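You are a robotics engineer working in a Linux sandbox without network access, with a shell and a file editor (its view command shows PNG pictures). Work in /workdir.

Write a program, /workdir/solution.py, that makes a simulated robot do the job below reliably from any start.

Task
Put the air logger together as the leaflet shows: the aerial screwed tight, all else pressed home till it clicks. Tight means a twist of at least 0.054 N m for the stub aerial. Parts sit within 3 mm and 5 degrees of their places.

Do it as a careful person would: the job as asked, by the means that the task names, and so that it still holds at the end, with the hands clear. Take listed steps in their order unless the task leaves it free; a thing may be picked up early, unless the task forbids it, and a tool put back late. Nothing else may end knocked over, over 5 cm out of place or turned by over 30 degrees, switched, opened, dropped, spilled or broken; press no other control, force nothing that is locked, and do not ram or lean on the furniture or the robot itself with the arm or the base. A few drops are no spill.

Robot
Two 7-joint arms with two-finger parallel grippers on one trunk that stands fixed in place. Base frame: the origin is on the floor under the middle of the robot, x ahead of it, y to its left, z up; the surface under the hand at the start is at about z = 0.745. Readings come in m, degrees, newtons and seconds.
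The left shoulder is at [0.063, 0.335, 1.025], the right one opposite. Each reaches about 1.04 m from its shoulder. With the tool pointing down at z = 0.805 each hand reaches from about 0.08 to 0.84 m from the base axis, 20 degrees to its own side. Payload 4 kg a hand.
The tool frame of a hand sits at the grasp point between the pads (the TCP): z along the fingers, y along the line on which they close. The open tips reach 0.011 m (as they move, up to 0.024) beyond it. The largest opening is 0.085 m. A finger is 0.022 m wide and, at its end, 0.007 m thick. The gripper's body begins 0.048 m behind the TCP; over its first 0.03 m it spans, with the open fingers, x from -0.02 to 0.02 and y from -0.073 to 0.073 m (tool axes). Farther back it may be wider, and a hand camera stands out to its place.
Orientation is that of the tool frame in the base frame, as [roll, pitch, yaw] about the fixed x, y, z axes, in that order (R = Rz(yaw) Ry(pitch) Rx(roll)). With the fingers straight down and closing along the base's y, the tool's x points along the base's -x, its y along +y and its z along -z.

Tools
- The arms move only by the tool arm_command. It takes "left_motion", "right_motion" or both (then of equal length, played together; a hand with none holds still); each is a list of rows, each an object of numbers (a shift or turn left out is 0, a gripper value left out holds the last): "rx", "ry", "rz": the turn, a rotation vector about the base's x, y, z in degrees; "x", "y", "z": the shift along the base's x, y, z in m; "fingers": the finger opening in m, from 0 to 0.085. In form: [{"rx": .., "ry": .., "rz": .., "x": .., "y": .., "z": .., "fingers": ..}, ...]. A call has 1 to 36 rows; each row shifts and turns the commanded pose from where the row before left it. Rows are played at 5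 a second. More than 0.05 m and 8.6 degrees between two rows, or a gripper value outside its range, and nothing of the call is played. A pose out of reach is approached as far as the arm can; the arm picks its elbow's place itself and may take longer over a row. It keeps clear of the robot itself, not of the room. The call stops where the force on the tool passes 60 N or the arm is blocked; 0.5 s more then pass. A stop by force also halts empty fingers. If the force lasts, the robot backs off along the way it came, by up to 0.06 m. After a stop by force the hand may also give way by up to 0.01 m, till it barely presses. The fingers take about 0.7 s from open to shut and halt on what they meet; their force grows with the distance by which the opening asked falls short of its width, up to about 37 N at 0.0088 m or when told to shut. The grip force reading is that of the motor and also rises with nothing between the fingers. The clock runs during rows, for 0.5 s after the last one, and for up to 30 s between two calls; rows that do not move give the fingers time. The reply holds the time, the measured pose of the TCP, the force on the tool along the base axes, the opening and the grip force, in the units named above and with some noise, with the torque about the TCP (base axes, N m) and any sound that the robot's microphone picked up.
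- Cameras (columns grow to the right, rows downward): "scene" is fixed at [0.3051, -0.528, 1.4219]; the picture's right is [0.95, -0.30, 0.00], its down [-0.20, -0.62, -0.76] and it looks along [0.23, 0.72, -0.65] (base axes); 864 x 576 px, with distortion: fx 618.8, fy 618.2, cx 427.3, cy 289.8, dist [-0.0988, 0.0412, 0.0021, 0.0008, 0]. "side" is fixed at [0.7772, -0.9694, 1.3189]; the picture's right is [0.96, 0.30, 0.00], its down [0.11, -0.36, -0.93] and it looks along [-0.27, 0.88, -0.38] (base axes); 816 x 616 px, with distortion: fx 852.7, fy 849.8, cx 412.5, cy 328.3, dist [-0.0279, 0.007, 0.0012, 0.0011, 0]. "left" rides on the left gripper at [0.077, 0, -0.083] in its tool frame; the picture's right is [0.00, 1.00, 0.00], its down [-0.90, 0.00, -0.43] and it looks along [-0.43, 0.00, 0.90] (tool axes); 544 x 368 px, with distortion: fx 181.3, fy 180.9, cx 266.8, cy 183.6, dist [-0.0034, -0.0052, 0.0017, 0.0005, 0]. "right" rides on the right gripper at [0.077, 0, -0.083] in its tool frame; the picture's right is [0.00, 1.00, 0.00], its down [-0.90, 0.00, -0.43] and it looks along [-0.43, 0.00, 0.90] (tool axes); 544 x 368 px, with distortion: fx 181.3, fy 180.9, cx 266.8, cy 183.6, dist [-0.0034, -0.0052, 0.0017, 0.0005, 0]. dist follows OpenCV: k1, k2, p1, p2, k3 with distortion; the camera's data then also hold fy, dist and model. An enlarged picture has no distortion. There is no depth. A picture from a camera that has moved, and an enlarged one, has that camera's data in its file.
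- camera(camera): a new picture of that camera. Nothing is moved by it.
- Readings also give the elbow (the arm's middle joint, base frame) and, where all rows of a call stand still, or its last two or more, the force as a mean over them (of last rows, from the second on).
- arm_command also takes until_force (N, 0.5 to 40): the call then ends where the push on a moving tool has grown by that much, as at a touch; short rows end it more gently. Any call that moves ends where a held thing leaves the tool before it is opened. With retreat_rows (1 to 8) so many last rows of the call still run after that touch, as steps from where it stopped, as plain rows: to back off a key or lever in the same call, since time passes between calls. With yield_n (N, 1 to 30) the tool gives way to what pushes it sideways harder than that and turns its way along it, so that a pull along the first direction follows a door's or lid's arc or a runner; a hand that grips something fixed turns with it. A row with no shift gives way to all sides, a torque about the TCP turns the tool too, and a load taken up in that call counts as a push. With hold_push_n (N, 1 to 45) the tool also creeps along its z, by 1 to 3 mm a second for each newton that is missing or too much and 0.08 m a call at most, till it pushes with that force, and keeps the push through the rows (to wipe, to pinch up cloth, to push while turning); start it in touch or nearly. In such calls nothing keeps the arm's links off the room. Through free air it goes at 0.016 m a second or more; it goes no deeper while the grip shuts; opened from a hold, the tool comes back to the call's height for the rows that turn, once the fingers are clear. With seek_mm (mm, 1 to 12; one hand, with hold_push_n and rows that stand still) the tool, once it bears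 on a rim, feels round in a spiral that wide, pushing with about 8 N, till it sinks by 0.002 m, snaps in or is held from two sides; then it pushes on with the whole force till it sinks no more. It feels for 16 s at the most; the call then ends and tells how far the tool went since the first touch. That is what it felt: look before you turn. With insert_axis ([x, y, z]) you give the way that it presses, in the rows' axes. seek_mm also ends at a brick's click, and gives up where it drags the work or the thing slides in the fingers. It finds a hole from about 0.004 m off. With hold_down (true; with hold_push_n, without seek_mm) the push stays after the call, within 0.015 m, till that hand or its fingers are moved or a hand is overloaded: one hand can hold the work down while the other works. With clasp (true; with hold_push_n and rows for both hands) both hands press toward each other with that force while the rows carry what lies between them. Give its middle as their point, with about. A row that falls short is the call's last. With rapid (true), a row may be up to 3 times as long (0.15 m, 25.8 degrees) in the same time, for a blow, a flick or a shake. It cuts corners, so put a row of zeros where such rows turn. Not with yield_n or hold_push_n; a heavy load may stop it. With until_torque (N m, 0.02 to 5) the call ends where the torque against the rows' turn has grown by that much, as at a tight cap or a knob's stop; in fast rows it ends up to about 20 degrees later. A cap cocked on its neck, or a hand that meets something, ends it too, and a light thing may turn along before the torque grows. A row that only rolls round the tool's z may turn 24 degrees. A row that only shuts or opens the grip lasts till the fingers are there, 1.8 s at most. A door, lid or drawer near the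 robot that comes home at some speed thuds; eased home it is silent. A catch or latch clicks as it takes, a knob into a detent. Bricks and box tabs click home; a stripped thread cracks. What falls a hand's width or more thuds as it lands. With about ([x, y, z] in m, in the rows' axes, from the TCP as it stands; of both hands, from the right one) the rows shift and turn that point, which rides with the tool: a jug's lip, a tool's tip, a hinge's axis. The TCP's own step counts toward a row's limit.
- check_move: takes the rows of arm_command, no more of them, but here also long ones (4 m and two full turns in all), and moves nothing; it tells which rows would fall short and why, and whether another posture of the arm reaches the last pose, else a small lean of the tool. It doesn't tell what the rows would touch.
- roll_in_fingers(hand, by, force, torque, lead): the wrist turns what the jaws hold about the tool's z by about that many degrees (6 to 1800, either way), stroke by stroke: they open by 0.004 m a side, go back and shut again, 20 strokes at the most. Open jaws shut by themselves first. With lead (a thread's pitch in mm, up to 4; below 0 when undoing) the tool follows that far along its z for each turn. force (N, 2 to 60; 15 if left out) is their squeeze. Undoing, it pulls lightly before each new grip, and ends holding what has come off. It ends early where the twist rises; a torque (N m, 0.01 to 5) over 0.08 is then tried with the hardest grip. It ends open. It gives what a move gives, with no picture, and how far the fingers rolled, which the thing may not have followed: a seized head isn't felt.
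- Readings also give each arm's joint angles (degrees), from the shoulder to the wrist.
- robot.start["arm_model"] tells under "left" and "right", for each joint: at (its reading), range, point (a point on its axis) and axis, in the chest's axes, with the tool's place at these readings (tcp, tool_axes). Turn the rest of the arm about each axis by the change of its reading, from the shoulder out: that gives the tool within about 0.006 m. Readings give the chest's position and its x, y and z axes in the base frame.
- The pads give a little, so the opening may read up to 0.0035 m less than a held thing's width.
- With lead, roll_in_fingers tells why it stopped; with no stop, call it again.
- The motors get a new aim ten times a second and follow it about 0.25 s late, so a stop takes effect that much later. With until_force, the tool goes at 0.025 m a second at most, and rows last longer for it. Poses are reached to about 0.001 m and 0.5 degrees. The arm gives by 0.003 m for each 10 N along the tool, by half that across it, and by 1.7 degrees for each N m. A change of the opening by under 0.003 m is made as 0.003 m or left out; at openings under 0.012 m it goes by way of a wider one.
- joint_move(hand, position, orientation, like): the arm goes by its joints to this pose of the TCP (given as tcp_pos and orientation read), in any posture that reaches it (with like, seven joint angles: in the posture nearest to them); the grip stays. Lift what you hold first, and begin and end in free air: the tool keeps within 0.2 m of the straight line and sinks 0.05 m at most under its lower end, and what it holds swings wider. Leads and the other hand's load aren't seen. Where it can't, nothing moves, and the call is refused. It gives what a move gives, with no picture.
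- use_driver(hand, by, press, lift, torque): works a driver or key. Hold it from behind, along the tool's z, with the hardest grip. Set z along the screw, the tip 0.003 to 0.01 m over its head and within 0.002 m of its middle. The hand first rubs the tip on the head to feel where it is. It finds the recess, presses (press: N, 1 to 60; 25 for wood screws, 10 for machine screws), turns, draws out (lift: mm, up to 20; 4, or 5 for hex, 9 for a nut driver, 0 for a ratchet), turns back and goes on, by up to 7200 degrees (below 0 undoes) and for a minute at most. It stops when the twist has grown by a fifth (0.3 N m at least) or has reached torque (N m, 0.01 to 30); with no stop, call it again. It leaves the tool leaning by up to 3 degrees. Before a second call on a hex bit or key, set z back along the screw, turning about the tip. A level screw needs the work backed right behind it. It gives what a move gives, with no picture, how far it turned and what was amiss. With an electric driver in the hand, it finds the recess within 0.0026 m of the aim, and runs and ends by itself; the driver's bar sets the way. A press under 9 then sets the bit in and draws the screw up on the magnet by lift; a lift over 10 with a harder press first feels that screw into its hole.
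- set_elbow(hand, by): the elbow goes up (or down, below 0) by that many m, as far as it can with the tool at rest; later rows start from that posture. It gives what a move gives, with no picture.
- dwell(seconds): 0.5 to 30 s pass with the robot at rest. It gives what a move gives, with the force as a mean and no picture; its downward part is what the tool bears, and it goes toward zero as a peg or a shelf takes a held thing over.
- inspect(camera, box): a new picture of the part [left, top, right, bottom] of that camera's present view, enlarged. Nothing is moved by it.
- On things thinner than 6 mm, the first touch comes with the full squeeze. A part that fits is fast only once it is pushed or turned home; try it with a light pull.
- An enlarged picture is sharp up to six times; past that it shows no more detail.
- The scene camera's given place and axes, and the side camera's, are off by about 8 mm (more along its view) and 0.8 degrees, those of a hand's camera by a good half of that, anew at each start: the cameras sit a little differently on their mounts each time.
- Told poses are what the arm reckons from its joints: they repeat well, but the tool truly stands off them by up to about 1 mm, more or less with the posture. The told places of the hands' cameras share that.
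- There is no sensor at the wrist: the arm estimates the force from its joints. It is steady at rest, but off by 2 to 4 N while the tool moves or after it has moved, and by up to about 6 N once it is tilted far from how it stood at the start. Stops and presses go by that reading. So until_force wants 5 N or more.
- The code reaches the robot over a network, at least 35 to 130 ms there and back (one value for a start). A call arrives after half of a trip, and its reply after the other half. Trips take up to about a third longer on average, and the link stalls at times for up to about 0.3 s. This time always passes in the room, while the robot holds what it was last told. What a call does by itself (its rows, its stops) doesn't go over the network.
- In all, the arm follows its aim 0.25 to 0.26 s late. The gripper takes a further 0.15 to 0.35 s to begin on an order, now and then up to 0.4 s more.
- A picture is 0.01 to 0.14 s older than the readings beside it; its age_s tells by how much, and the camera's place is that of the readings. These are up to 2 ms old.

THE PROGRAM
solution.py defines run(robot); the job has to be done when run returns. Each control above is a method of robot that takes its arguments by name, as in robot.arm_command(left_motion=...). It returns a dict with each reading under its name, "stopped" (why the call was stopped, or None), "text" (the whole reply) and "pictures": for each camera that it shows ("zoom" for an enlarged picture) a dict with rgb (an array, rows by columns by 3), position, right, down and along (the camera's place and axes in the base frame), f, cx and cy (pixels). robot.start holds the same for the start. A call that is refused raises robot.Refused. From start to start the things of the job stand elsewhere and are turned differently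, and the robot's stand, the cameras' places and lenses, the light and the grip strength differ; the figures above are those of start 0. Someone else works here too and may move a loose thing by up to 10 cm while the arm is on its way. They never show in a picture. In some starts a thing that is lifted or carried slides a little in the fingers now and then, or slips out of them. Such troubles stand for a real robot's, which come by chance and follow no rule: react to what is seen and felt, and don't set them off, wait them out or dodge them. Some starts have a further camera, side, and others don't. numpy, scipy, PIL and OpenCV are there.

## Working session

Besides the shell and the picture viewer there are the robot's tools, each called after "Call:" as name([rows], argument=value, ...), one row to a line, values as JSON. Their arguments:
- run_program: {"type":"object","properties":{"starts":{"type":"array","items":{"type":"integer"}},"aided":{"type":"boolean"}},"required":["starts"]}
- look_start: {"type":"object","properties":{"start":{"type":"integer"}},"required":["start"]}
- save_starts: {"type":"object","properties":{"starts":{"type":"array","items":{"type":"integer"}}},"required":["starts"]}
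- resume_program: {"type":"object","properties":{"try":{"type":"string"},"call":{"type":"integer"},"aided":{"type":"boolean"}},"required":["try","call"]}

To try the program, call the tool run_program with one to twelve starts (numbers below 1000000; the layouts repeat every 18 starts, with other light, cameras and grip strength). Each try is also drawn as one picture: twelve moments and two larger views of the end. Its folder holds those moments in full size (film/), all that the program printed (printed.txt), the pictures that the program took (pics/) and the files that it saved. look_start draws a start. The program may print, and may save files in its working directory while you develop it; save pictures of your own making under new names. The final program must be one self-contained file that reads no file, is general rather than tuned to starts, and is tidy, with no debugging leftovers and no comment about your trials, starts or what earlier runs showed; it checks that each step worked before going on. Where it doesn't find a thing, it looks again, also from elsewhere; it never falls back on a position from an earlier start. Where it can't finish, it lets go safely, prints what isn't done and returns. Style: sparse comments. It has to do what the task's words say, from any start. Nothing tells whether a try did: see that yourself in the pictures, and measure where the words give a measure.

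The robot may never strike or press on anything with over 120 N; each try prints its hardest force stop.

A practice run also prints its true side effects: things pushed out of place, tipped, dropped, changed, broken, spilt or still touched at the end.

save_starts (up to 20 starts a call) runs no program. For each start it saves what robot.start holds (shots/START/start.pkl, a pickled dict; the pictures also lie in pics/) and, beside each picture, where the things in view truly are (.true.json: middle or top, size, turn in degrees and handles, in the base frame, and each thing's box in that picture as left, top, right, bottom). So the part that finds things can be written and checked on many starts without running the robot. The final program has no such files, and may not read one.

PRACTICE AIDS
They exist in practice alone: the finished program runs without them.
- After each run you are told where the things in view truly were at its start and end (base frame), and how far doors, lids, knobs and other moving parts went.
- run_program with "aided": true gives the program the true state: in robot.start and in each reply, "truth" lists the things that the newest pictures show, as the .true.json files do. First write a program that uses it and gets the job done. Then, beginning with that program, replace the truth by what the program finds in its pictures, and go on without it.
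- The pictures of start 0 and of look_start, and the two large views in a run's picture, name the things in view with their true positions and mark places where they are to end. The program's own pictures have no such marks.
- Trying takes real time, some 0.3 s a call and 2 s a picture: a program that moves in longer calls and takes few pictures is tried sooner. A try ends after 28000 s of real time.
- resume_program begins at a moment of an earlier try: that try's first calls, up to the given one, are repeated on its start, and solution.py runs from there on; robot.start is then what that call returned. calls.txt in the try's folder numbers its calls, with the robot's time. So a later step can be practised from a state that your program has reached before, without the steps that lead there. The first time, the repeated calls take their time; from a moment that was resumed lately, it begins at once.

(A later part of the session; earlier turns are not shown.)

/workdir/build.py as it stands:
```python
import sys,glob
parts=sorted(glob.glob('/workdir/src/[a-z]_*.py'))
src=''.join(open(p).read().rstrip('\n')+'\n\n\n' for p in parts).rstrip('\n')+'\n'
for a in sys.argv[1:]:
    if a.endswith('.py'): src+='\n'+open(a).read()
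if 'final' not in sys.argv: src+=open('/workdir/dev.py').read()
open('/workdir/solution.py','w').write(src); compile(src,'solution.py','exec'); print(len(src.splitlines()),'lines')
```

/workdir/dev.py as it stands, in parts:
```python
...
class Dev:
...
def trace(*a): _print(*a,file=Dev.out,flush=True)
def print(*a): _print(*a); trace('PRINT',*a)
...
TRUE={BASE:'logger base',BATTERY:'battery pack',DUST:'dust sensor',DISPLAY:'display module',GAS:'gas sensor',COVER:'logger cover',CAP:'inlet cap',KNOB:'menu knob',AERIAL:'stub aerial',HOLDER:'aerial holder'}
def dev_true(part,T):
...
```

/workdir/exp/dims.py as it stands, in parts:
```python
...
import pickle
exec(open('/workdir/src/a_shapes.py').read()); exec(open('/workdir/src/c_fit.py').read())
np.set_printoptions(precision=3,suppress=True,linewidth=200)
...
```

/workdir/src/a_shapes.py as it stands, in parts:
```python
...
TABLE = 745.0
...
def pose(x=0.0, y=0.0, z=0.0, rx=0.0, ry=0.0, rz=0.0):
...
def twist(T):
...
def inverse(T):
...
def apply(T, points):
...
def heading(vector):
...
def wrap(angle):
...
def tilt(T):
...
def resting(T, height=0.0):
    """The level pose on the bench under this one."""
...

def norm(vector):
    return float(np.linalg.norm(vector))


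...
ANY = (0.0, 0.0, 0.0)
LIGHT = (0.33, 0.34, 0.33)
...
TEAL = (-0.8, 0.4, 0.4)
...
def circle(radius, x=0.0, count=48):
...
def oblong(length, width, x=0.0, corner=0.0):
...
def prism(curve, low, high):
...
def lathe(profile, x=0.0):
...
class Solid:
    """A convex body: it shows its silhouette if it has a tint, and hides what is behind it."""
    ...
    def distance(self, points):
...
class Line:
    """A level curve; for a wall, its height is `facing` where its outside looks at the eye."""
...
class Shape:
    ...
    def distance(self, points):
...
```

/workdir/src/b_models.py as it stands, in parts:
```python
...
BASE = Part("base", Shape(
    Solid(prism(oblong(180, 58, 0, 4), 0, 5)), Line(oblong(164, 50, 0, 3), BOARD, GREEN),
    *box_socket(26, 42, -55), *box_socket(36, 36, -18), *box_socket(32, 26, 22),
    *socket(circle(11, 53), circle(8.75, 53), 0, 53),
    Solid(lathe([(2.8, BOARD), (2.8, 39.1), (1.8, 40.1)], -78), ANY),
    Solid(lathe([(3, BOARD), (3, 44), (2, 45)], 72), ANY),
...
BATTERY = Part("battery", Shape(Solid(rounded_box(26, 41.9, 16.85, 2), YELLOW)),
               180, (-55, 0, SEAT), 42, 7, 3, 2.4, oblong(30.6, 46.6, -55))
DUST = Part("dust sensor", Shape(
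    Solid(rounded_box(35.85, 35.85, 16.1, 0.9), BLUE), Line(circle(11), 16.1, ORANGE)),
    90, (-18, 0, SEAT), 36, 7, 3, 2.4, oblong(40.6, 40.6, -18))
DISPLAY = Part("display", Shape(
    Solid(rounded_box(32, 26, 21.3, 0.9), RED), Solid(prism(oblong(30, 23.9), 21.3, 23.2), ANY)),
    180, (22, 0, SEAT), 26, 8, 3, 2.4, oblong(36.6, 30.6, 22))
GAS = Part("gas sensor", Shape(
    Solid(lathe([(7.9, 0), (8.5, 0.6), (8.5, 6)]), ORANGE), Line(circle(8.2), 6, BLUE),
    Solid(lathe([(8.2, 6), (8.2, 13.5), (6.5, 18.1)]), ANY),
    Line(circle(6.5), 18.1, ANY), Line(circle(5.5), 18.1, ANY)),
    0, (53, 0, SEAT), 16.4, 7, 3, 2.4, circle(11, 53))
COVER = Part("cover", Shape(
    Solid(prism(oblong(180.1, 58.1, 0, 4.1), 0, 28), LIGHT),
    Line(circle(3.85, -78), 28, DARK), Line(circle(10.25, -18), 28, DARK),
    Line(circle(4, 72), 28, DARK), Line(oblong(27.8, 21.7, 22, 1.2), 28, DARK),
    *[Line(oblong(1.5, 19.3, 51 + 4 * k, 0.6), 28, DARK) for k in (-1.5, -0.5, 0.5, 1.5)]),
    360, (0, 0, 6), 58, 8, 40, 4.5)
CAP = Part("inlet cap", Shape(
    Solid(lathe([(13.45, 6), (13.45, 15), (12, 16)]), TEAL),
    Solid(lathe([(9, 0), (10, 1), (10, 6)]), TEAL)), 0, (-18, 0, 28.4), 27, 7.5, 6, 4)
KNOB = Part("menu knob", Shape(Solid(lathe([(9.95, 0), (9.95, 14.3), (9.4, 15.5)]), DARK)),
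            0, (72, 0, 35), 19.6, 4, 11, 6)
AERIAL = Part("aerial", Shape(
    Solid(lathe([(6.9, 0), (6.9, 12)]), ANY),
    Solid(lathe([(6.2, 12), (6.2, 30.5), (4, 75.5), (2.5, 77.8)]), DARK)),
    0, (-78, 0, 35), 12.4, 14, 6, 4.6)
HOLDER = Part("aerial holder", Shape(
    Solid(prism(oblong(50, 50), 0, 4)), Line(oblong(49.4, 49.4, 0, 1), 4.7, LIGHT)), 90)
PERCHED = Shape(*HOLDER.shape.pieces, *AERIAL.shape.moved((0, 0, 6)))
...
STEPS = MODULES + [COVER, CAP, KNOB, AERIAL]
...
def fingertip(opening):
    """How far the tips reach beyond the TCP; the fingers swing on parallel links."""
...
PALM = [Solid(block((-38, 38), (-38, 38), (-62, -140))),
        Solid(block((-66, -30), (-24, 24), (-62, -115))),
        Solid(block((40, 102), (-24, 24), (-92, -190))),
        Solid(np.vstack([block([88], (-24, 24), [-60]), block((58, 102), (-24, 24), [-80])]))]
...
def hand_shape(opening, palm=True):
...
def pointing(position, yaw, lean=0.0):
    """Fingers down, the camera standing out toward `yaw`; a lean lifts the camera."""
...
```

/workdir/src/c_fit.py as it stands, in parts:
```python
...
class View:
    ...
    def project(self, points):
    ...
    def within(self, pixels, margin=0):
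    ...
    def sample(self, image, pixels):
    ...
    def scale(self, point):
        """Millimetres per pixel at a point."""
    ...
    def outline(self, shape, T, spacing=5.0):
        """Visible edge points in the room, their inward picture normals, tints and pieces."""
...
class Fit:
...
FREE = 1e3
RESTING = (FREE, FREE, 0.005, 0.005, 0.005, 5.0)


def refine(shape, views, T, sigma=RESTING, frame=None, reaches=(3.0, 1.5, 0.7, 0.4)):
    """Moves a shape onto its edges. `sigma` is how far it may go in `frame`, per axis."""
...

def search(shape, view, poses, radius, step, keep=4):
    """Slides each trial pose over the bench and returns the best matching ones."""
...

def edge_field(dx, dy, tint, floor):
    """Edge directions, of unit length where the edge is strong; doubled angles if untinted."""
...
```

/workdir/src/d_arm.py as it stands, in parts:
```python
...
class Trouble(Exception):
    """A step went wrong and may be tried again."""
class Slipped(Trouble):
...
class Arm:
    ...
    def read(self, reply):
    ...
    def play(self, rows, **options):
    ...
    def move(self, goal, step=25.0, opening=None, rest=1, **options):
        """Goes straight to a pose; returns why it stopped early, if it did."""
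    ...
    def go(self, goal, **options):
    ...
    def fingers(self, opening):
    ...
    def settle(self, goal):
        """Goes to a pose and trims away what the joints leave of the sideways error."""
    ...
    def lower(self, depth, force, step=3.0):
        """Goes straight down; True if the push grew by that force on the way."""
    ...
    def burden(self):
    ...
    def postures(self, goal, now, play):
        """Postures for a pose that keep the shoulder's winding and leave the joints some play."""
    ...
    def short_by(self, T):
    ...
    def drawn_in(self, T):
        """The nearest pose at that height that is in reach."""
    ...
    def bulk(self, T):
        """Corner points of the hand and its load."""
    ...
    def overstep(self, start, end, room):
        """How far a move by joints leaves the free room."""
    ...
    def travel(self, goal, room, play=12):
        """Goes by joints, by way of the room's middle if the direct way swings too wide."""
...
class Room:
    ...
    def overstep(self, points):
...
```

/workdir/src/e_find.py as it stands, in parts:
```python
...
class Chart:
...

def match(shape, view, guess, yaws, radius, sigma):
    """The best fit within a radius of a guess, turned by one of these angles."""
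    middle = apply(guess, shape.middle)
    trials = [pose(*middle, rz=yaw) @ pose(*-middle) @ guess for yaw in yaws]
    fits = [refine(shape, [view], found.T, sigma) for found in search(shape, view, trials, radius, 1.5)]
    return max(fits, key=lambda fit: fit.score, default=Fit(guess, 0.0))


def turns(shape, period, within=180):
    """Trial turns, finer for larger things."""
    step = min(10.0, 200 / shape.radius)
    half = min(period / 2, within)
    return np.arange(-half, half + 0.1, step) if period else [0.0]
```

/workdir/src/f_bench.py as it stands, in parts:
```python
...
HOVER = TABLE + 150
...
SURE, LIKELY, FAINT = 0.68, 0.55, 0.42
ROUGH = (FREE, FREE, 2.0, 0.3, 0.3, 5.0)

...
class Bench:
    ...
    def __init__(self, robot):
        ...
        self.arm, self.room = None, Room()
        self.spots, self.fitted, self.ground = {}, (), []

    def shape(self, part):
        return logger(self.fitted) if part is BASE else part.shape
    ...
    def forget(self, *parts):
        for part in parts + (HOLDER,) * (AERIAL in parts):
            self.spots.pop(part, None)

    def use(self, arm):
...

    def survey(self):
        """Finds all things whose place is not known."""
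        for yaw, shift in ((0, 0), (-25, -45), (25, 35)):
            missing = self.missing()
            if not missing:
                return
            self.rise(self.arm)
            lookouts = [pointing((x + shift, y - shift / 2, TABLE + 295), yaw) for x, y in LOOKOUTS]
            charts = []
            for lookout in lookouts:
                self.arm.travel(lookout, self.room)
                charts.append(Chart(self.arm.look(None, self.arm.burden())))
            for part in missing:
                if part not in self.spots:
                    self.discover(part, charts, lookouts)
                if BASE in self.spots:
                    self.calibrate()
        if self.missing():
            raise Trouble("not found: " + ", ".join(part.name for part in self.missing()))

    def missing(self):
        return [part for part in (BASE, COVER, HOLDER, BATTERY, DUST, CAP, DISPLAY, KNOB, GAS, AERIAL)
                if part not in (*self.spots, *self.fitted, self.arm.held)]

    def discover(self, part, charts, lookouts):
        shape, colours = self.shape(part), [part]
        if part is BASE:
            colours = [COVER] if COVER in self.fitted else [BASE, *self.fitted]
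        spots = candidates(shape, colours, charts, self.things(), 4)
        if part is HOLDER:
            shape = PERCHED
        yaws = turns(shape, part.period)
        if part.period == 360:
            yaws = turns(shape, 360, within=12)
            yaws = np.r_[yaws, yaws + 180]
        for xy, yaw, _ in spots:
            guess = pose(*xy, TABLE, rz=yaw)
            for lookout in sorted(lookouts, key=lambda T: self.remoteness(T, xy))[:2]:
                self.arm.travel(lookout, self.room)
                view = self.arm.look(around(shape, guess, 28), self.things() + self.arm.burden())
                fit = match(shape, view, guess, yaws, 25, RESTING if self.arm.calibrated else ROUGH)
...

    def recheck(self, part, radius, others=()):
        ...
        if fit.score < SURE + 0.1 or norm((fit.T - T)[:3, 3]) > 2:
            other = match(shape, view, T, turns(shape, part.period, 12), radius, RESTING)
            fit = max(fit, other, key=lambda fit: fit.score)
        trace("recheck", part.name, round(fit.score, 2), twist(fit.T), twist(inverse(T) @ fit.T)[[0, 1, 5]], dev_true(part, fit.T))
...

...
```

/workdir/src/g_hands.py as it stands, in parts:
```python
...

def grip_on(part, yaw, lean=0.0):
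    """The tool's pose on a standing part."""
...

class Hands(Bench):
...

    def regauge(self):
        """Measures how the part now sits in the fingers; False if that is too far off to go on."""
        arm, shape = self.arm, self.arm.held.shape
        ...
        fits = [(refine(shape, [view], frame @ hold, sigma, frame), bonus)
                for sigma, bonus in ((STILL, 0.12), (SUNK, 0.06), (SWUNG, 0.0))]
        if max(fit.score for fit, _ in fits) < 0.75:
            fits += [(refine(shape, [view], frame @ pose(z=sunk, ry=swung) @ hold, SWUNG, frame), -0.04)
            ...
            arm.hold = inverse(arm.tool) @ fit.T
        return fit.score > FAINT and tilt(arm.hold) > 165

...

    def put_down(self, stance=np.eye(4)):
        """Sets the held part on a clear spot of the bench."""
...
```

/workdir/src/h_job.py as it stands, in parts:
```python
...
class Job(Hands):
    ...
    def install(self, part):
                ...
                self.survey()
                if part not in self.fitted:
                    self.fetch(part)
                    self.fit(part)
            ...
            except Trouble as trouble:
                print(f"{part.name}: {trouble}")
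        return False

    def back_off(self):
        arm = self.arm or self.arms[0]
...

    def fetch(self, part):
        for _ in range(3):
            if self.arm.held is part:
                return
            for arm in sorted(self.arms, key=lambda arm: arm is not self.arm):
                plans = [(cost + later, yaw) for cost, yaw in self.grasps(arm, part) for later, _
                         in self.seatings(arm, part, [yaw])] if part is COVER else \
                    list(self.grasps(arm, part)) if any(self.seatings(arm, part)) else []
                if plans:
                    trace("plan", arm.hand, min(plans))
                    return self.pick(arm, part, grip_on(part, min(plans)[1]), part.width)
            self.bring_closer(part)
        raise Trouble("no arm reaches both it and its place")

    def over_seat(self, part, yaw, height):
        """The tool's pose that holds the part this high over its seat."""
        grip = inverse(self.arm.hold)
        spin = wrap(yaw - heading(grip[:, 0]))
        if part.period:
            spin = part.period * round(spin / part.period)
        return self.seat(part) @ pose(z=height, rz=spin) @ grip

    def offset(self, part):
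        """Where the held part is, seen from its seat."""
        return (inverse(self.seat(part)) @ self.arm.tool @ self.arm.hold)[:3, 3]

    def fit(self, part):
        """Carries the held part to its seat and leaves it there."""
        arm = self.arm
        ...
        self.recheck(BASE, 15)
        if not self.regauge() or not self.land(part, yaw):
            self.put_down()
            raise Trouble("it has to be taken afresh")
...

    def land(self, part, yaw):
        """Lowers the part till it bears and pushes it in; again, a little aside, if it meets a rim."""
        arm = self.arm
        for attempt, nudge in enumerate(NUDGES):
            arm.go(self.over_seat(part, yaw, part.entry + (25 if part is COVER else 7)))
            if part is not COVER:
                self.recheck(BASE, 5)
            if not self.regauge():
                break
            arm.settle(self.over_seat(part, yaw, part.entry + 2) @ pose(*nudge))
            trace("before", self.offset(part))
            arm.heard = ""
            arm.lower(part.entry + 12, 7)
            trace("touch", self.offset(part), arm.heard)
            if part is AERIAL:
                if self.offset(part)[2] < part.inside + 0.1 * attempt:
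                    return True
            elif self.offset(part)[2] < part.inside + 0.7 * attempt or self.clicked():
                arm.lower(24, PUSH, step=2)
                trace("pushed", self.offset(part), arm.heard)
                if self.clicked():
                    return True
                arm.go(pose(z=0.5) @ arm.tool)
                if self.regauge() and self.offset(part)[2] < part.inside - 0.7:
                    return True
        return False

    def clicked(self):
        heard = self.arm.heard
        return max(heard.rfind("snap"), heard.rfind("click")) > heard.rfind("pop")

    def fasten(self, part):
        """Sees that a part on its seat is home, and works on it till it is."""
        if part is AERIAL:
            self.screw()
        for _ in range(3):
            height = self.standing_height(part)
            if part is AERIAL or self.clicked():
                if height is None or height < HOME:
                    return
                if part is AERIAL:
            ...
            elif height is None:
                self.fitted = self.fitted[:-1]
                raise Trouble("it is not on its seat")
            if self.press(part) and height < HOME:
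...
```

```bash
cd /workdir; python - <<'EOF'
def sub(p,*pairs):
    s=open(p).read()
    for a,b in pairs:
        assert a in s,(p,a)
        s=s.replace(a,b)
    open(p,'w').write(s)
def between(p,a,b,new):
    s=open(p).read(); i=s.index(a); j=s.index(b,i) if b else len(s)
    open(p,'w').write(s[:i]+new+s[j:])

sub('src/a_shapes.py',('''def norm(vector):''','''def grounded(shape, T):
    """The pose raised or lowered till the shape just touches the bench."""
    return pose(z=TABLE - apply(T, shape.points)[:, 2].min()) @ T


def spun(T, point, vector):
    """The pose turned about one of its points."""
    pivot = apply(T, point)
    return pose(*pivot, *vector) @ pose(*-pivot) @ T


def norm(vector):'''))
sub('src/b_models.py',('''    Solid(lathe([(13.45, 6), (13.45, 15), (12, 16)]), TEAL),
''','''    Solid(lathe([(13.45, 6), (13.45, 14.7), (12, 16.1)]), TEAL), Line(circle(12), 16.1, ANY),
'''),('''Line(oblong(49.4, 49.4, 0, 1), 4.7, LIGHT)), 90)''','''Line(oblong(49.4, 49.4, 0, 1), 4.7, LIGHT),
    Solid(prism(circle(2.5), 4, 14))), 90)'''))

between('src/c_fit.py','def search(','def edge_field(','''class Sweep:
    """A picture's blurred edges, against which a shape is tried in many places at once."""

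    def __init__(self, view, point, step):
        cell = step / view.scale(point)
        self.view, self.shrink, self.fields = view, min(1.0, 1.5 / cell), {}
        small = cv2.resize(view.rgb, None, fx=self.shrink, fy=self.shrink, interpolation=cv2.INTER_AREA)
        small = cv2.GaussianBlur(small, (0, 0), max(0.6 * cell * self.shrink, 0.5))
        self.dy, self.dx = np.gradient(small, axis=(0, 1))

    def scores(self, shape, T, shifts):
        view, total = self.view, np.zeros(len(shifts))
        length = 2 * np.pi * shape.radius / view.scale(apply(T, shape.middle))
        points, normals, tints, _ = view.outline(shape, T, max(3.0, length / 70))
        if len(points) < 12:
            return total
        pixels = view.project(points[:, None] + shifts)[0]
        inside, pixels = view.within(pixels), (pixels + 0.5) * self.shrink - 0.5
        for tint in set(map(tuple, tints)):
            if tint not in self.fields:
                self.fields[tint] = edge_field(self.dx, self.dy, np.array(tint), 1.5 + view.floor)
            rows = (tints == tint).all(axis=1)
            nx, ny = normals[rows].T
            want = np.c_[nx, ny] if any(tint) else np.c_[nx * nx - ny * ny, 2 * nx * ny]
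            agree = np.einsum("nsc,nc->ns", view.sample(self.fields[tint], pixels[rows]), want)
            total += (np.maximum(agree, 0) ** 2 * inside[rows]).sum(axis=0)
        return total / len(points)


def search(shape, views, poses, radius, step, heights=(0.0,), keep=4):
    """Slides each trial pose over the bench and returns the best matching ones."""
    sweeps = [Sweep(view, apply(poses[0], shape.middle), step) for view in views]
    ticks = np.arange(-int(radius / step), int(radius / step) + 1) * step
    shifts = np.array([(x, y, z) for x in ticks for y in ticks for z in heights
                       if math.hypot(x, y) <= radius])
    found = []
    for T in poses:
        total = np.mean([sweep.scores(shape, T, shifts) for sweep in sweeps], axis=0)
        for _ in range(math.ceil(keep / len(poses))):
            best = int(np.argmax(total))
            found.append(Fit(pose(*shifts[best]) @ T, total[best]))
            total[np.linalg.norm(shifts - shifts[best], axis=1) < 2.5 * step] = 0
    return sorted(found, key=lambda fit: -fit.score)[:keep]


''')
between('src/e_find.py','def match(',None,'''def match(shape, view, guess, yaws, radius, sigma):
    """The best fit within a radius of a guess, turned by one of these angles."""
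    trials = [spun(guess, shape.middle, (0, 0, yaw)) for yaw in yaws]
    fits = [refine(shape, [view], found.T, sigma) for found in search(shape, [view], trials, radius, 1.5)]
    return max(fits, key=lambda fit: fit.score)


def turns(shape, period, within=180):
    """Trial turns, finer for larger things."""
    step = min(10.0, 200 / shape.radius)
    half = min(period / 2, within)
    return np.arange(-half, half + 0.1, step) if period else [0.0]


def stances(part):
    """The ways in which a part can lie, each with the turn after which it looks the same."""
    ways = [(pose(), part.period)]
    if part is not COVER:
        ways.append((pose(ry=90), 360))
    if part not in (COVER, AERIAL):
        ways.append((pose(ry=180), part.period))
    if part.period == 180:
        ways.append((pose(rx=90), 360))
    return ways


def match_fallen(part, views, xy, radius, heights):
    """The best fit for a part that may lie any way up, also on other things."""
    shape, fits = part.shape, []
    step = 2.0 if shape.radius < 20 else 3.0
    lean = min(15.0, 600 / shape.radius)
    wobbles = [lean * np.array([x, y, z / 2]) for x in range(-2, 3) for y in range(-2, 3) for z in (-1, 0, 1)]
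    for stance, period in stances(part):
        trials = [grounded(shape, pose(*xy, rz=yaw) @ stance @ pose(*-shape.middle))
                  for yaw in turns(shape, period)[::2]]
        for rough in search(shape, views, trials, radius, step, heights, keep=3):
            leaning = [spun(rough.T, shape.middle, wobble) for wobble in wobbles]
            near = search(shape, views, leaning, 1.5 * step, step, (-5, 0, 5), keep=3)
            fits += [refine(shape, views, found.T, LOOSE, reaches=(4, 3, 1.5, 0.7, 0.4))
                     for found in [rough] + near]
    fits = [fit for fit in fits if apply(fit.T, shape.points)[:, 2].min() > TABLE - 3]
    trace("fallen", *[(round(f.score, 2), round(tilt(f.T))) for f in sorted(fits, key=lambda fit: -fit.score)[:8]])
    return max(fits, key=lambda fit: fit.score - tilt(fit.T) / 4000, default=Fit(pose(), 0.0))
''')
sub('src/c_fit.py',('''RESTING = (FREE, FREE, 0.005, 0.005, 0.005, 5.0)
''','''RESTING = (FREE, FREE, 0.005, 0.005, 0.005, 5.0)
LOOSE = (FREE, FREE, FREE, 8.0, 8.0, 8.0)
'''))

p='src/f_bench.py'
sub(p,('''        self.spots, self.fitted, self.ground = {}, (), []
''','''        self.spots, self.fitted, self.ground = {}, (), []
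        self.fallen = {}
'''),
('''        for part in parts + (HOLDER,) * (AERIAL in parts):
            self.spots.pop(part, None)
''','''        for part in parts:
            T = self.spots.pop(part, None)
            if part is AERIAL and T is not None and T[2, 3] > TABLE + 4:
                self.spots.pop(HOLDER, None)
'''),
('''            other = match(shape, view, T, turns(shape, part.period, 12), radius, RESTING)
''','''            yaws = turns(shape, part.period if tilt(T) < 20 else 360, 12)
            other = match(shape, view, T, yaws, radius, RESTING)
'''))
between(p,'    def survey(self)','    def discover(','''    def survey(self):
        """Finds all things whose place is not known."""
        for part, xy in self.fallen.items():
            if part in self.missing() and xy is not None:
                self.examine(part, xy)
                self.fallen[part] = None
        for again, (yaw, shift) in enumerate(((0, 0), (-25, -45), (25, 35))):
            if not self.missing():
                return
            self.rise(self.arm)
            lookouts = [pointing((x + shift, y - shift / 2, TABLE + 295), yaw) for x, y in LOOKOUTS]
            charts = []
            for lookout in lookouts:
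                self.arm.travel(lookout, self.room)
                charts.append(Chart(self.arm.look(None, self.arm.burden())))
            for part in self.missing():
                if part is AERIAL and HOLDER not in self.spots:
                    self.discover(HOLDER, charts, lookouts)
                if part not in self.spots and part not in self.fallen:
                    self.discover(part, charts, lookouts)
                if BASE in self.spots:
                    self.calibrate()
            for part in self.missing():
                if BASE in self.spots and (again or part in self.fallen):
                    spots = [xy for xy, _, _ in candidates(part.shape, [part], charts, self.things(BASE), 2)]
                    spots += [apply(self.spots[BASE], (x, 0, 0))[:2] for x in (-50, 50) if again == 1]
                    any(self.examine(part, xy) for xy in spots)
        if self.missing():
            raise Trouble("not found: " + ", ".join(part.name for part in self.missing()))

    def missing(self):
        return [part for part in (BASE, COVER, AERIAL, BATTERY, DUST, CAP, DISPLAY, KNOB, GAS)
                if part not in (*self.spots, *self.fitted, self.arm.held)]

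    def examine(self, part, xy):
        """Looks from three sides for a part that may have fallen near a spot."""
        arm, shape, views = self.arm, part.shape, []
        self.rise(arm)
        space = apply(pose(*xy, TABLE + 20), circle(FALL + shape.radius) @ np.eye(2, 3))
        for yaw in heading(xy - arm.shoulder[:2]) + np.array([-115, 0, 115]):
            arm.travel(pointing((*xy, HOVER + 15), yaw) @ pose(x=35), self.room, play=3)
            views.append(arm.look(space))
        near = any(other.distance(apply(inverse(T), [[*xy, TABLE + 3]])) < FALL + shape.radius
                   for other, T in self.things())
        fit = match_fallen(part, views, xy, FALL, range(0, 48, 7) if near else (0,))
        trace("examine", part.name, xy, round(fit.score, 2), twist(fit.T), "tilt %.0f" % tilt(fit.T), dev_true(part, fit.T))
        if fit.score < LIKELY + 0.05:
            return False
        T = fit.T
        if not part.period:
            T = T @ pose(rz=heading(T[2]))
        if tilt(T) < 6 and T[2, 3] < TABLE + (8 if part is AERIAL else 2):
            T = refine(shape, views, resting(T, 6 * (T[2, 3] > TABLE + 3))).T
        elif apply(T, shape.points)[:, 2].min() < TABLE + 1.5:
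            T = grounded(shape, T)
        self.note(part, T)
        return True

''')
sub(p,('ROUGH = (','FALL = 45.0\nROUGH = ('))

p='src/g_hands.py'
between(p,'def grip_on(','    def regauge(','''LEANS = (0, 20, -20, 35, 50, -40, 90, -90, 140, -130, 180)


def span(part, yaw):
    """The part's width between fingers that are turned by this angle."""
    return 2 * part.shape.high[0] if part.period == 180 and yaw % 180 else part.width


def grip_on(part, yaw, lean=0.0):
    """The tool's pose in the part's frame."""
    tips = max(part.tips, 2 + 11 * math.sin(math.radians(abs(lean))))
    if abs(lean) > 60 and part is not AERIAL:
        return pointing((0, 0, 9), yaw, lean) @ pose(z=5 - fingertip(span(part, yaw)))
    return pointing((0, 0, tips), yaw, lean) @ pose(z=-fingertip(span(part, yaw)))


def stance_after(part, yaw, lean):
    """How a grip can set the part down, with the hand leaning no more than the bench allows."""
    pitch = 90 * math.ceil((lean - 50) / 90) if lean != -40 else 0
    return grounded(part.shape, pose(ry=-90 if lean == -130 else pitch) @ pose(rz=-yaw))


class Hands(Bench):
    def awkwardness(self, arm, T, opening, but, play=12):
        """How badly the hand fits in at a pose; None if the arm can't take it."""
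        hand, cost = hand_shape(round(opening)), 0.0
        points = apply(T, hand.points)
        if points[:, 2].min() < TABLE + 0.5 or arm.short_by(T) > -6 \\
                or next(arm.postures(T, arm.joints, play), None) is None:
            return None
        for shape, place in self.things(but):
            if norm((place - T)[:2, 3]) < 220 + shape.radius:
                clearance = hand.distance(apply(inverse(T) @ place, shape.skin)).min()
                cost += max(0.0, 12 - clearance) ** 2
        return cost + max(0.0, self.room.overstep(points))

    def grasps(self, arm, part, lean=0, step=None):
        """Costs, turns and poses of the tool on a part for picking it up."""
        T = self.spots[part]
        outward = heading(T[:3, 3] - arm.shoulder)
        for yaw in range(0, 360, step or min(part.period, 180) or 15):
            grip, width = grip_on(part, yaw, lean), span(part, yaw)
            tool, pads = T @ grip, np.vstack([pad.points for pad in hand_shape(round(width)).solids[:2]])
            if tool[2, 2] > -0.55 or abs(tool[2, 1]) > 0.55:
                continue
            lowest = min(apply(place @ grip, pads)[:, 2].min() for place in (T, stance_after(part, yaw, lean)))
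            grip = grip @ pose(z=min(0.0, lowest - TABLE - 1.8) / 0.64)
            cost = self.awkwardness(arm, T @ grip, width + GAP, part)
            if cost is not None:
                cost += abs(wrap(heading(tool[:, 0]) - outward)) / 30 + 100 * abs(tool[2, 1]) * (not part.period)
                yield cost, yaw, grip

    def aloft(self, T):
        """The pose raised till the hand and its load are over all things."""
        return pose(z=max(0.0, self.room.top + 15 - self.arm.bulk(T)[:, 2].min())) @ T

    def pick(self, arm, part, grip, width):
        self.use(arm)
        self.calibrate()
        self.rise(arm)
        nearest = apply(inverse(grip), part.shape.points)[:, 2].min()
        standoff = fingertip(width) - nearest + 12
        arm.travel(self.aloft(self.spots[part] @ grip @ pose(z=-standoff - 40)), self.room)
        arm.go(self.recheck(part, 15) @ grip @ pose(z=-standoff), opening=width + GAP)
        T = self.recheck(part, 6)
        if arm.move(T @ grip, step=5, until_force=12):
            self.forget(*set(self.spots) - {HOLDER, BASE})
            raise Trouble("the fingers met something")
        arm.heard = ""
        arm.fingers(0)
        if abs(arm.opening - width) > 2.5:
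            arm.fingers(width + GAP)
            self.forget(part)
            raise Trouble("the grip missed")
        view = self.look(part, T, 6)
        local = inverse(arm.tool) @ T
        centred = arm.tool @ pose(y=-apply(local, part.shape.middle)[1]) @ local
        fit = refine(part.shape, [view], centred)
        arm.held, arm.hold = part, inverse(arm.tool) @ (fit.T if fit.score > FAINT else centred)
        trace("grip", round(fit.score, 2), twist(grip @ arm.hold), dev_true(part, fit.T))
        del self.spots[part]
        arm.go(pose(z=20) @ arm.aim, step=8, rest=0)
        arm.go(arm.drawn_in(self.aloft(arm.aim)), step=35, rest=0)

''')
sub(p,('((STILL, 0.12), (SUNK, 0.06), (SWUNG, 0.0))','((STILL, 0.28), (SUNK, 0.18), (SWUNG, 0.0))'),
 ('if max(fit.score for fit, _ in fits) < 0.75:','if max(fit.score for fit, _ in fits) < 0.65:'),
 ("return fit.score > FAINT and tilt(arm.hold) > 165","return fit.score > FAINT"),
 ('False if that is too far off to go on','False if it is not made out'))
between(p,'    def put_down(',None,'''    def put_down(self, stance=pose(z=TABLE), later=None):
        """Sets the held part on a clear spot of the bench, with room for a later grip."""
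        arm, part, options = self.arm, self.arm.held, []
        for rank, xy in enumerate(self.free_spots(part)[:18:2]):
            for yaw in range(0, 360, 30):
                T = pose(*xy, rz=yaw) @ stance
                costs = [self.awkwardness(arm, T @ grip, arm.opening + GAP, None)
                         for grip in (inverse(arm.hold), later) if grip is not None]
                if None not in costs:
                    skin = apply(T, part.shape.skin)
                    clear = min(shape.distance(apply(inverse(place), skin)).min()
                                for shape, place in self.things())
                    options.append((sum(costs) + rank + max(0.0, 30 - clear) ** 2, T))
        if not options:
            raise Trouble("no clear spot to put it down")
        cost, T = min(options, key=lambda option: option[0])
        trace("put_down", cost, twist(T))
        arm.go(arm.drawn_in(self.aloft(arm.aim)), step=35, rest=0)
        arm.travel(self.aloft(T @ inverse(arm.hold)), self.room)
        self.regauge()
        arm.go(pose(z=12) @ T @ inverse(arm.hold))
        arm.lower(26, 5, step=2)
        arm.go(pose(z=0.3) @ arm.tool)
        self.let_go()
        self.note(part, T)

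    def let_go(self, gap=GAP):
        arm = self.arm
        nearest = apply(arm.hold, arm.held.shape.points)[:, 2].min()
        arm.held = None
        arm.fingers(arm.opening + gap)
        arm.go(arm.aim @ pose(z=min(-40, nearest - 35)), step=15)

    def shift(self, part):
        """Moves a part to where both arms reach it, and turns it toward upright on the way."""
        for limit in (60, 120):
            for lean in LEANS:
                for arm in sorted(self.arms, key=lambda arm: arm is not self.arm):
                    grasps = self.grasps(arm, part, lean, 90 if part.period == 180 else None)
                    cost, yaw, grip = min(grasps, key=lambda grasp: grasp[0], default=(limit, 0, None))
                    if cost < limit:
                        trace("shift", arm.hand, lean, yaw, cost)
                        self.pick(arm, part, grip, span(part, yaw))
                        righting = {90: 50, 140: 50, -90: -40, -130: -40, 180: 140}.get(lean)
                        later = righting and grip_on(part, yaw, righting) @ pose(z=-7)
                        return self.put_down(stance_after(part, yaw, lean), later)
        self.forget(part)
        raise Trouble("no hand can get at it")
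''')

p='src/h_job.py'
between(p,'    def fetch(','    def over_seat(','''    def fetch(self, part):
        for _ in range(5):
            if self.arm.held is part:
                return
            T = self.spots[part]
            ready = tilt(T) < 1 and (T[2, 3] < TABLE + 1 or part is AERIAL)
            for arm in sorted(self.arms, key=lambda arm: arm is not self.arm) if ready else []:
                plans = []
                for cost, yaw, grip in self.grasps(arm, part):
                    if part is COVER or not plans:
                        later = min(self.seatings(arm, part, [yaw] if part is COVER else (0, 180)), default=None)
                    if later:
                        plans.append((cost + later[0], yaw, grip))
                if plans:
                    cost, yaw, grip = min(plans, key=lambda plan: plan[0])
                    trace("plan", arm.hand, cost, yaw)
                    return self.pick(arm, part, grip, part.width)
            self.shift(part)
        raise Trouble("no arm reaches both it and its place")

    def lies_in_place(self, part):
        if part not in self.spots:
            return False
        T = inverse(self.seat(part)) @ self.spots[part]
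        askew = abs(wrap(heading(T[:, 0]) * 360 / part.period)) * part.period / 360 if part.period else 0
        return norm(T[:2, 3]) < 1.6 and T[2, 3] < part.inside + 0.5 and max(tilt(T), askew) < 5

''')
sub(p,('''                if part not in self.fitted:
                    self.fetch(part)''','''                if self.lies_in_place(part):
                    self.forget(part)
                    self.fitted += (part,)
                if part not in self.fitted:
                    self.fetch(part)'''),
('''                print(f"{part.name}: {trouble}")
''','''                print(f"{part.name}: {trouble}")
                if isinstance(trouble, Slipped):
                    self.fallen[part] = self.arm.tool[:2, 3]
'''),
('''        if not self.regauge() or not self.land(part, yaw):
''','''        if not self.land(part, yaw):
'''),
('''                self.fitted = self.fitted[:-1]
                raise Trouble("it is not on its seat")''','''                self.fitted = self.fitted[:-1]
                raise Slipped("it is not on its seat")'''),
('''                self.fitted = self.fitted[:-1]
                raise Trouble("it is not on its post")''','''                self.fitted = self.fitted[:-1]
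                raise Slipped("it is not on its post")'''))
between(p,'    def land(','    def clicked(','''    def land(self, part, yaw):
        """Lowers the part till it bears and pushes it in; again, a little aside, if it meets a rim."""
        arm = self.arm
        for attempt, nudge in enumerate(NUDGES):
            if not self.held_straight():
                break
            arm.go(self.over_seat(part, yaw, part.entry + (25 if part is COVER else 7)))
            if part is not COVER:
                self.recheck(BASE, 5)
            if not self.held_straight():
                break
            arm.settle(self.over_seat(part, yaw, part.entry + 2) @ pose(*nudge))
            trace("before", self.offset(part))
            arm.heard = ""
            arm.lower(part.entry + 12, 7)
            trace("touch", self.offset(part), arm.heard)
            limit = part.inside + (0.08 if part is AERIAL else 0.25) * attempt
            if self.offset(part)[2] > limit and not self.clicked():
                self.wiggle()
                arm.lower(part.entry + 6, 5)
                trace("wiggled", self.offset(part), arm.heard)
            if self.offset(part)[2] < limit or self.clicked():
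                if part is AERIAL:
                    return True
                arm.lower(24, PUSH, step=2)
                trace("pushed", self.offset(part), arm.heard)
                if self.clicked():
                    return True
                if self.held_straight(3) and self.offset(part)[2] < min(part.inside - 0.5, 2.5):
                    return True
            arm.go(pose(z=part.entry + 5 - self.offset(part)[2]) @ arm.tool, step=8)
        return False

    def held_straight(self, within=12):
        return self.regauge() and tilt(self.arm.hold) > 180 - within

    def wiggle(self):
        """Rubs the part round a small circle, so that it can drop off a rim into its place."""
        path = np.vstack([[0, 0], circle(1.0, count=8), circle(1.5, count=8), [0, 0]])
        self.arm.play([{"x": x, "y": y} for x, y in (np.diff(path, axis=0) / 1000).tolist()])

''')
EOF
python build.py; python - <<'EOF'
import sys; sys.path.insert(0,'/workdir')
from dv import *
for lean in LEANS:
    S=stance_after(GAS,0,lean); t=S@grip_on(GAS,0,lean); print(lean, round(tilt(S)), 'tool tilt',round(180-tilt(t)),'cam up' if t[2,0]>0 else 'cam down', (apply(t,hand_shape(16).points)[:,2].min()-745).round(1), min(apply(t,s.points)[:,2].min()-745 for s in PALM).round(1))
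EOF
```

```text
1635 lines
0 0 tool tilt 0 cam down 7.0 91.2
20 0 tool tilt 20 cam up 3.2 65.5
-20 0 tool tilt 20 cam down 3.2 56.1
35 0 tool tilt 35 cam up 2.0 41.1
50 0 tool tilt 50 cam up 2.0 15.3
-40 0 tool tilt 40 cam down 2.0 17.0
90 90 tool tilt 0 cam down 3.5 87.7
-90 90 tool tilt 0 cam down 3.5 87.7
140 90 tool tilt 50 cam up -3.1 10.2
-130 90 tool tilt 40 cam down -2.4 12.6
180 180 tool tilt 0 cam down 4.1 88.3
```

```bash
cd /workdir; cat > exp/chaos.py <<'EOF'
ATTEMPTS=4
_fit=Job.fit; _dropped=set()
def _chaos_fit(self,part):
    arm=self.arm
    if part in _dropped: return _fit(self,part)
    _dropped.add(part); rng=self.rng; mode=self.mode
    if mode=='tilt' and part is COVER: mode='move'
    if mode=='base':
        yaws=[180*round(heading(inverse(arm.hold)[:,0])/180)] if part is COVER else (0,180)
        _,yaw=min(self.seatings(arm,part,yaws))
        T=pose(*rng.uniform(-22,22,2))@self.over_seat(part,yaw,max(self.room.top+15-TABLE-part.seat[2],70))@pose(rz=rng.uniform(-25,25))
        arm.travel(T,self.room); arm.fingers(arm.opening+14)
    else:
        xy=self.free_spots(part)[0]; yaw=heading(xy-arm.shoulder[:2])+rng.uniform(-60,60)
        if mode=='tilt':
            T=pointing((*xy,TABLE+150),yaw,rng.uniform(55,70)); arm.travel(T,self.room)
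            arm.go(pose(z=TABLE+45-arm.bulk(T)[:,2].min())@T); arm.fingers(arm.opening+14)
        else:
            d=np.array([math.cos(math.radians(yaw+70)),math.sin(math.radians(yaw+70))])
            T=pointing((*(xy-d*110),arm.tool[2,3]),yaw); arm.travel(T,self.room)
            rows=[dict(x=d[0]*.03,y=d[1]*.03) for _ in range(5)]; rows[1]['fingers']=(arm.opening+10)/1000
            arm.held=None; arm.play(rows); arm.aim=arm.tool
    arm.held=None; arm.play([{}]*5); self.rise(arm); arm.look(None)
    t=Dev.truth.get(TRUE[part]); trace('DROPPED',part.name,mode,t['centre'],'tilt',t['tilt'],'tool',arm.tool[:2,3])
    raise Slipped('test drop')
Job.fit=_chaos_fit
def run(robot):
    job=Job(robot); k=int(round(robot.start['left_tcp_pos'][0]*1e4))
    job.rng=np.random.default_rng(k+SEED); job.mode=MODES.get(k) or ['base','tilt','move'][k%3]; print(k,job.mode)
    for part in STEPS:
        if not job.install(part):
            print('FAILED',part.name); job.back_off(); job.missing=(lambda m=job.missing,p=part:[q for q in m() if q is not p]); job.arm.held=None
    job.withdraw()
SEED=0; MODES={5308:'tilt',3958:'base'}
EOF
python build.py exp/chaos.py
```

```text
1670 lines
```

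Call:
run_program(starts=[0,1], aided=true)

```text
start 0: the program ran to its end; ended at 663 s after 352 calls; force stops 0; side effects: none; picture: runs/020_start0/film.png
truly, at the start (base frame, m): logger base middle [0.548, 0.219, 0.768], turned -149.0 degrees; battery pack middle [0.348, 0.227, 0.753], turned -1.0 degrees; dust sensor middle [0.485, 0.378, 0.753], turned -11.0 degrees; display module middle [0.374, 0.337, 0.757], turned -75.0 degrees; gas sensor middle [0.687, 0.233, 0.754], turned -111.0 degrees; logger cover middle [0.473, 0.002, 0.759], turned -68.0 degrees; inlet cap middle [0.524, -0.174, 0.753], turned -155.0 degrees; menu knob middle [0.349, -0.064, 0.753], turned -173.0 degrees; stub aerial middle [0.677, 0.012, 0.79], turned 80.0 degrees; air logger leaflet middle [0.844, 0.129, 0.878], turned -84.0 degrees; aerial holder middle [0.677, 0.012, 0.752], turned -100.0 degrees
truly, at the end (base frame, m): logger base middle [0.545, 0.222, 0.768], turned -151.0 degrees; battery pack middle [0.593, 0.249, 0.761], turned -151.0 degrees; dust sensor middle [0.56, 0.231, 0.761], turned -151.0 degrees; display module middle [0.526, 0.212, 0.764], turned 29.0 degrees; gas sensor middle [0.499, 0.196, 0.762], turned -73.0 degrees; logger cover middle [0.545, 0.222, 0.765], turned -151.0 degrees; inlet cap middle [0.56, 0.231, 0.782], turned 101.0 degrees; menu knob middle [0.482, 0.187, 0.788], turned -89.0 degrees; stub aerial middle [0.613, 0.26, 0.819], turned -104.0 degrees; air logger leaflet middle [0.844, 0.129, 0.878], turned -84.0 degrees; aerial holder middle [0.677, 0.012, 0.752], turned -100.0 degrees; steel thumb nut middle [0.545, -0.408, 0.849], turned -90.0 degrees; fan guard middle [0.545, -0.45, 0.839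], turned -90.0 degrees; steel thumb nut middle [0.545, -0.492, 0.849], turned -90.0 degrees; dust filter middle [0.545, -0.45, 0.831], turned -90.0 degrees; fan shroud middle [0.545, -0.45, 0.822], turned -90.0 degrees
5308 tilt
battery: no posture reaches there
dust sensor: no posture reaches there
display: no posture reaches there
gas sensor: no posture reaches there
cover: test drop
inlet cap: no posture reaches there
menu knob: no posture reaches there
aerial: no posture reaches there
real 1117 cpu 96 pictures 102

start 1: the program ran to its end; ended at 2441 s after 893 calls; force stops 0; side effects: aq aerial is still touched; picture: runs/020_start1/film.png
truly, at the start (base frame, m): logger base middle [0.43, 0.078, 0.768], turned 90.0 degrees; battery pack middle [0.525, 0.015, 0.753], turned 81.0 degrees; dust sensor middle [0.369, 0.373, 0.753], turned -59.0 degrees; display module middle [0.486, 0.284, 0.757], turned -75.0 degrees; gas sensor middle [0.417, 0.283, 0.754], turned -120.0 degrees; logger cover middle [0.292, 0.1, 0.759], turned 6.0 degrees; inlet cap middle [0.3, -0.07, 0.753], turned -20.0 degrees; menu knob middle [0.286, -0.019, 0.753], turned 177.0 degrees; stub aerial middle [0.564, -0.05, 0.79], turned 111.0 degrees; aerial holder middle [0.564, -0.05, 0.752], turned -69.0 degrees
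truly, at the end (base frame, m): 
3958 base
battery: the battery is not where it was
battery: test drop
dust sensor: test drop
display: test drop
display: no posture reaches there
display: no posture reaches there
display: no posture reaches there
FAILED display
gas sensor: test drop
gas sensor: no hand can get at it
gas sensor: no hand can get at it
gas sensor: no hand can get at it
FAILED gas sensor
cover: test drop
cover: it has to be taken afresh
cover: it has to be taken afresh
cover: it has to be taken afresh
FAILED cover
inlet cap: test drop
inlet cap: the grip missed
inlet cap: not found: inlet cap
inlet cap: not found: inlet cap
FAILED inlet cap
menu knob: test drop
aerial: test drop
REFUSED joint_move it found no way there; nothing moved
aerial: the robot refused a move (it found no way there; nothing moved)
REFUSED joint_move it found no way there; nothing moved
aerial: the robot refused a move (it found no way there; nothing moved)
REFUSED joint_move it found no way there; nothing moved
aerial: the robot refused a move (it found no way there; nothing moved)
FAILED aerial
real 3762 cpu 745 pictures 306
```

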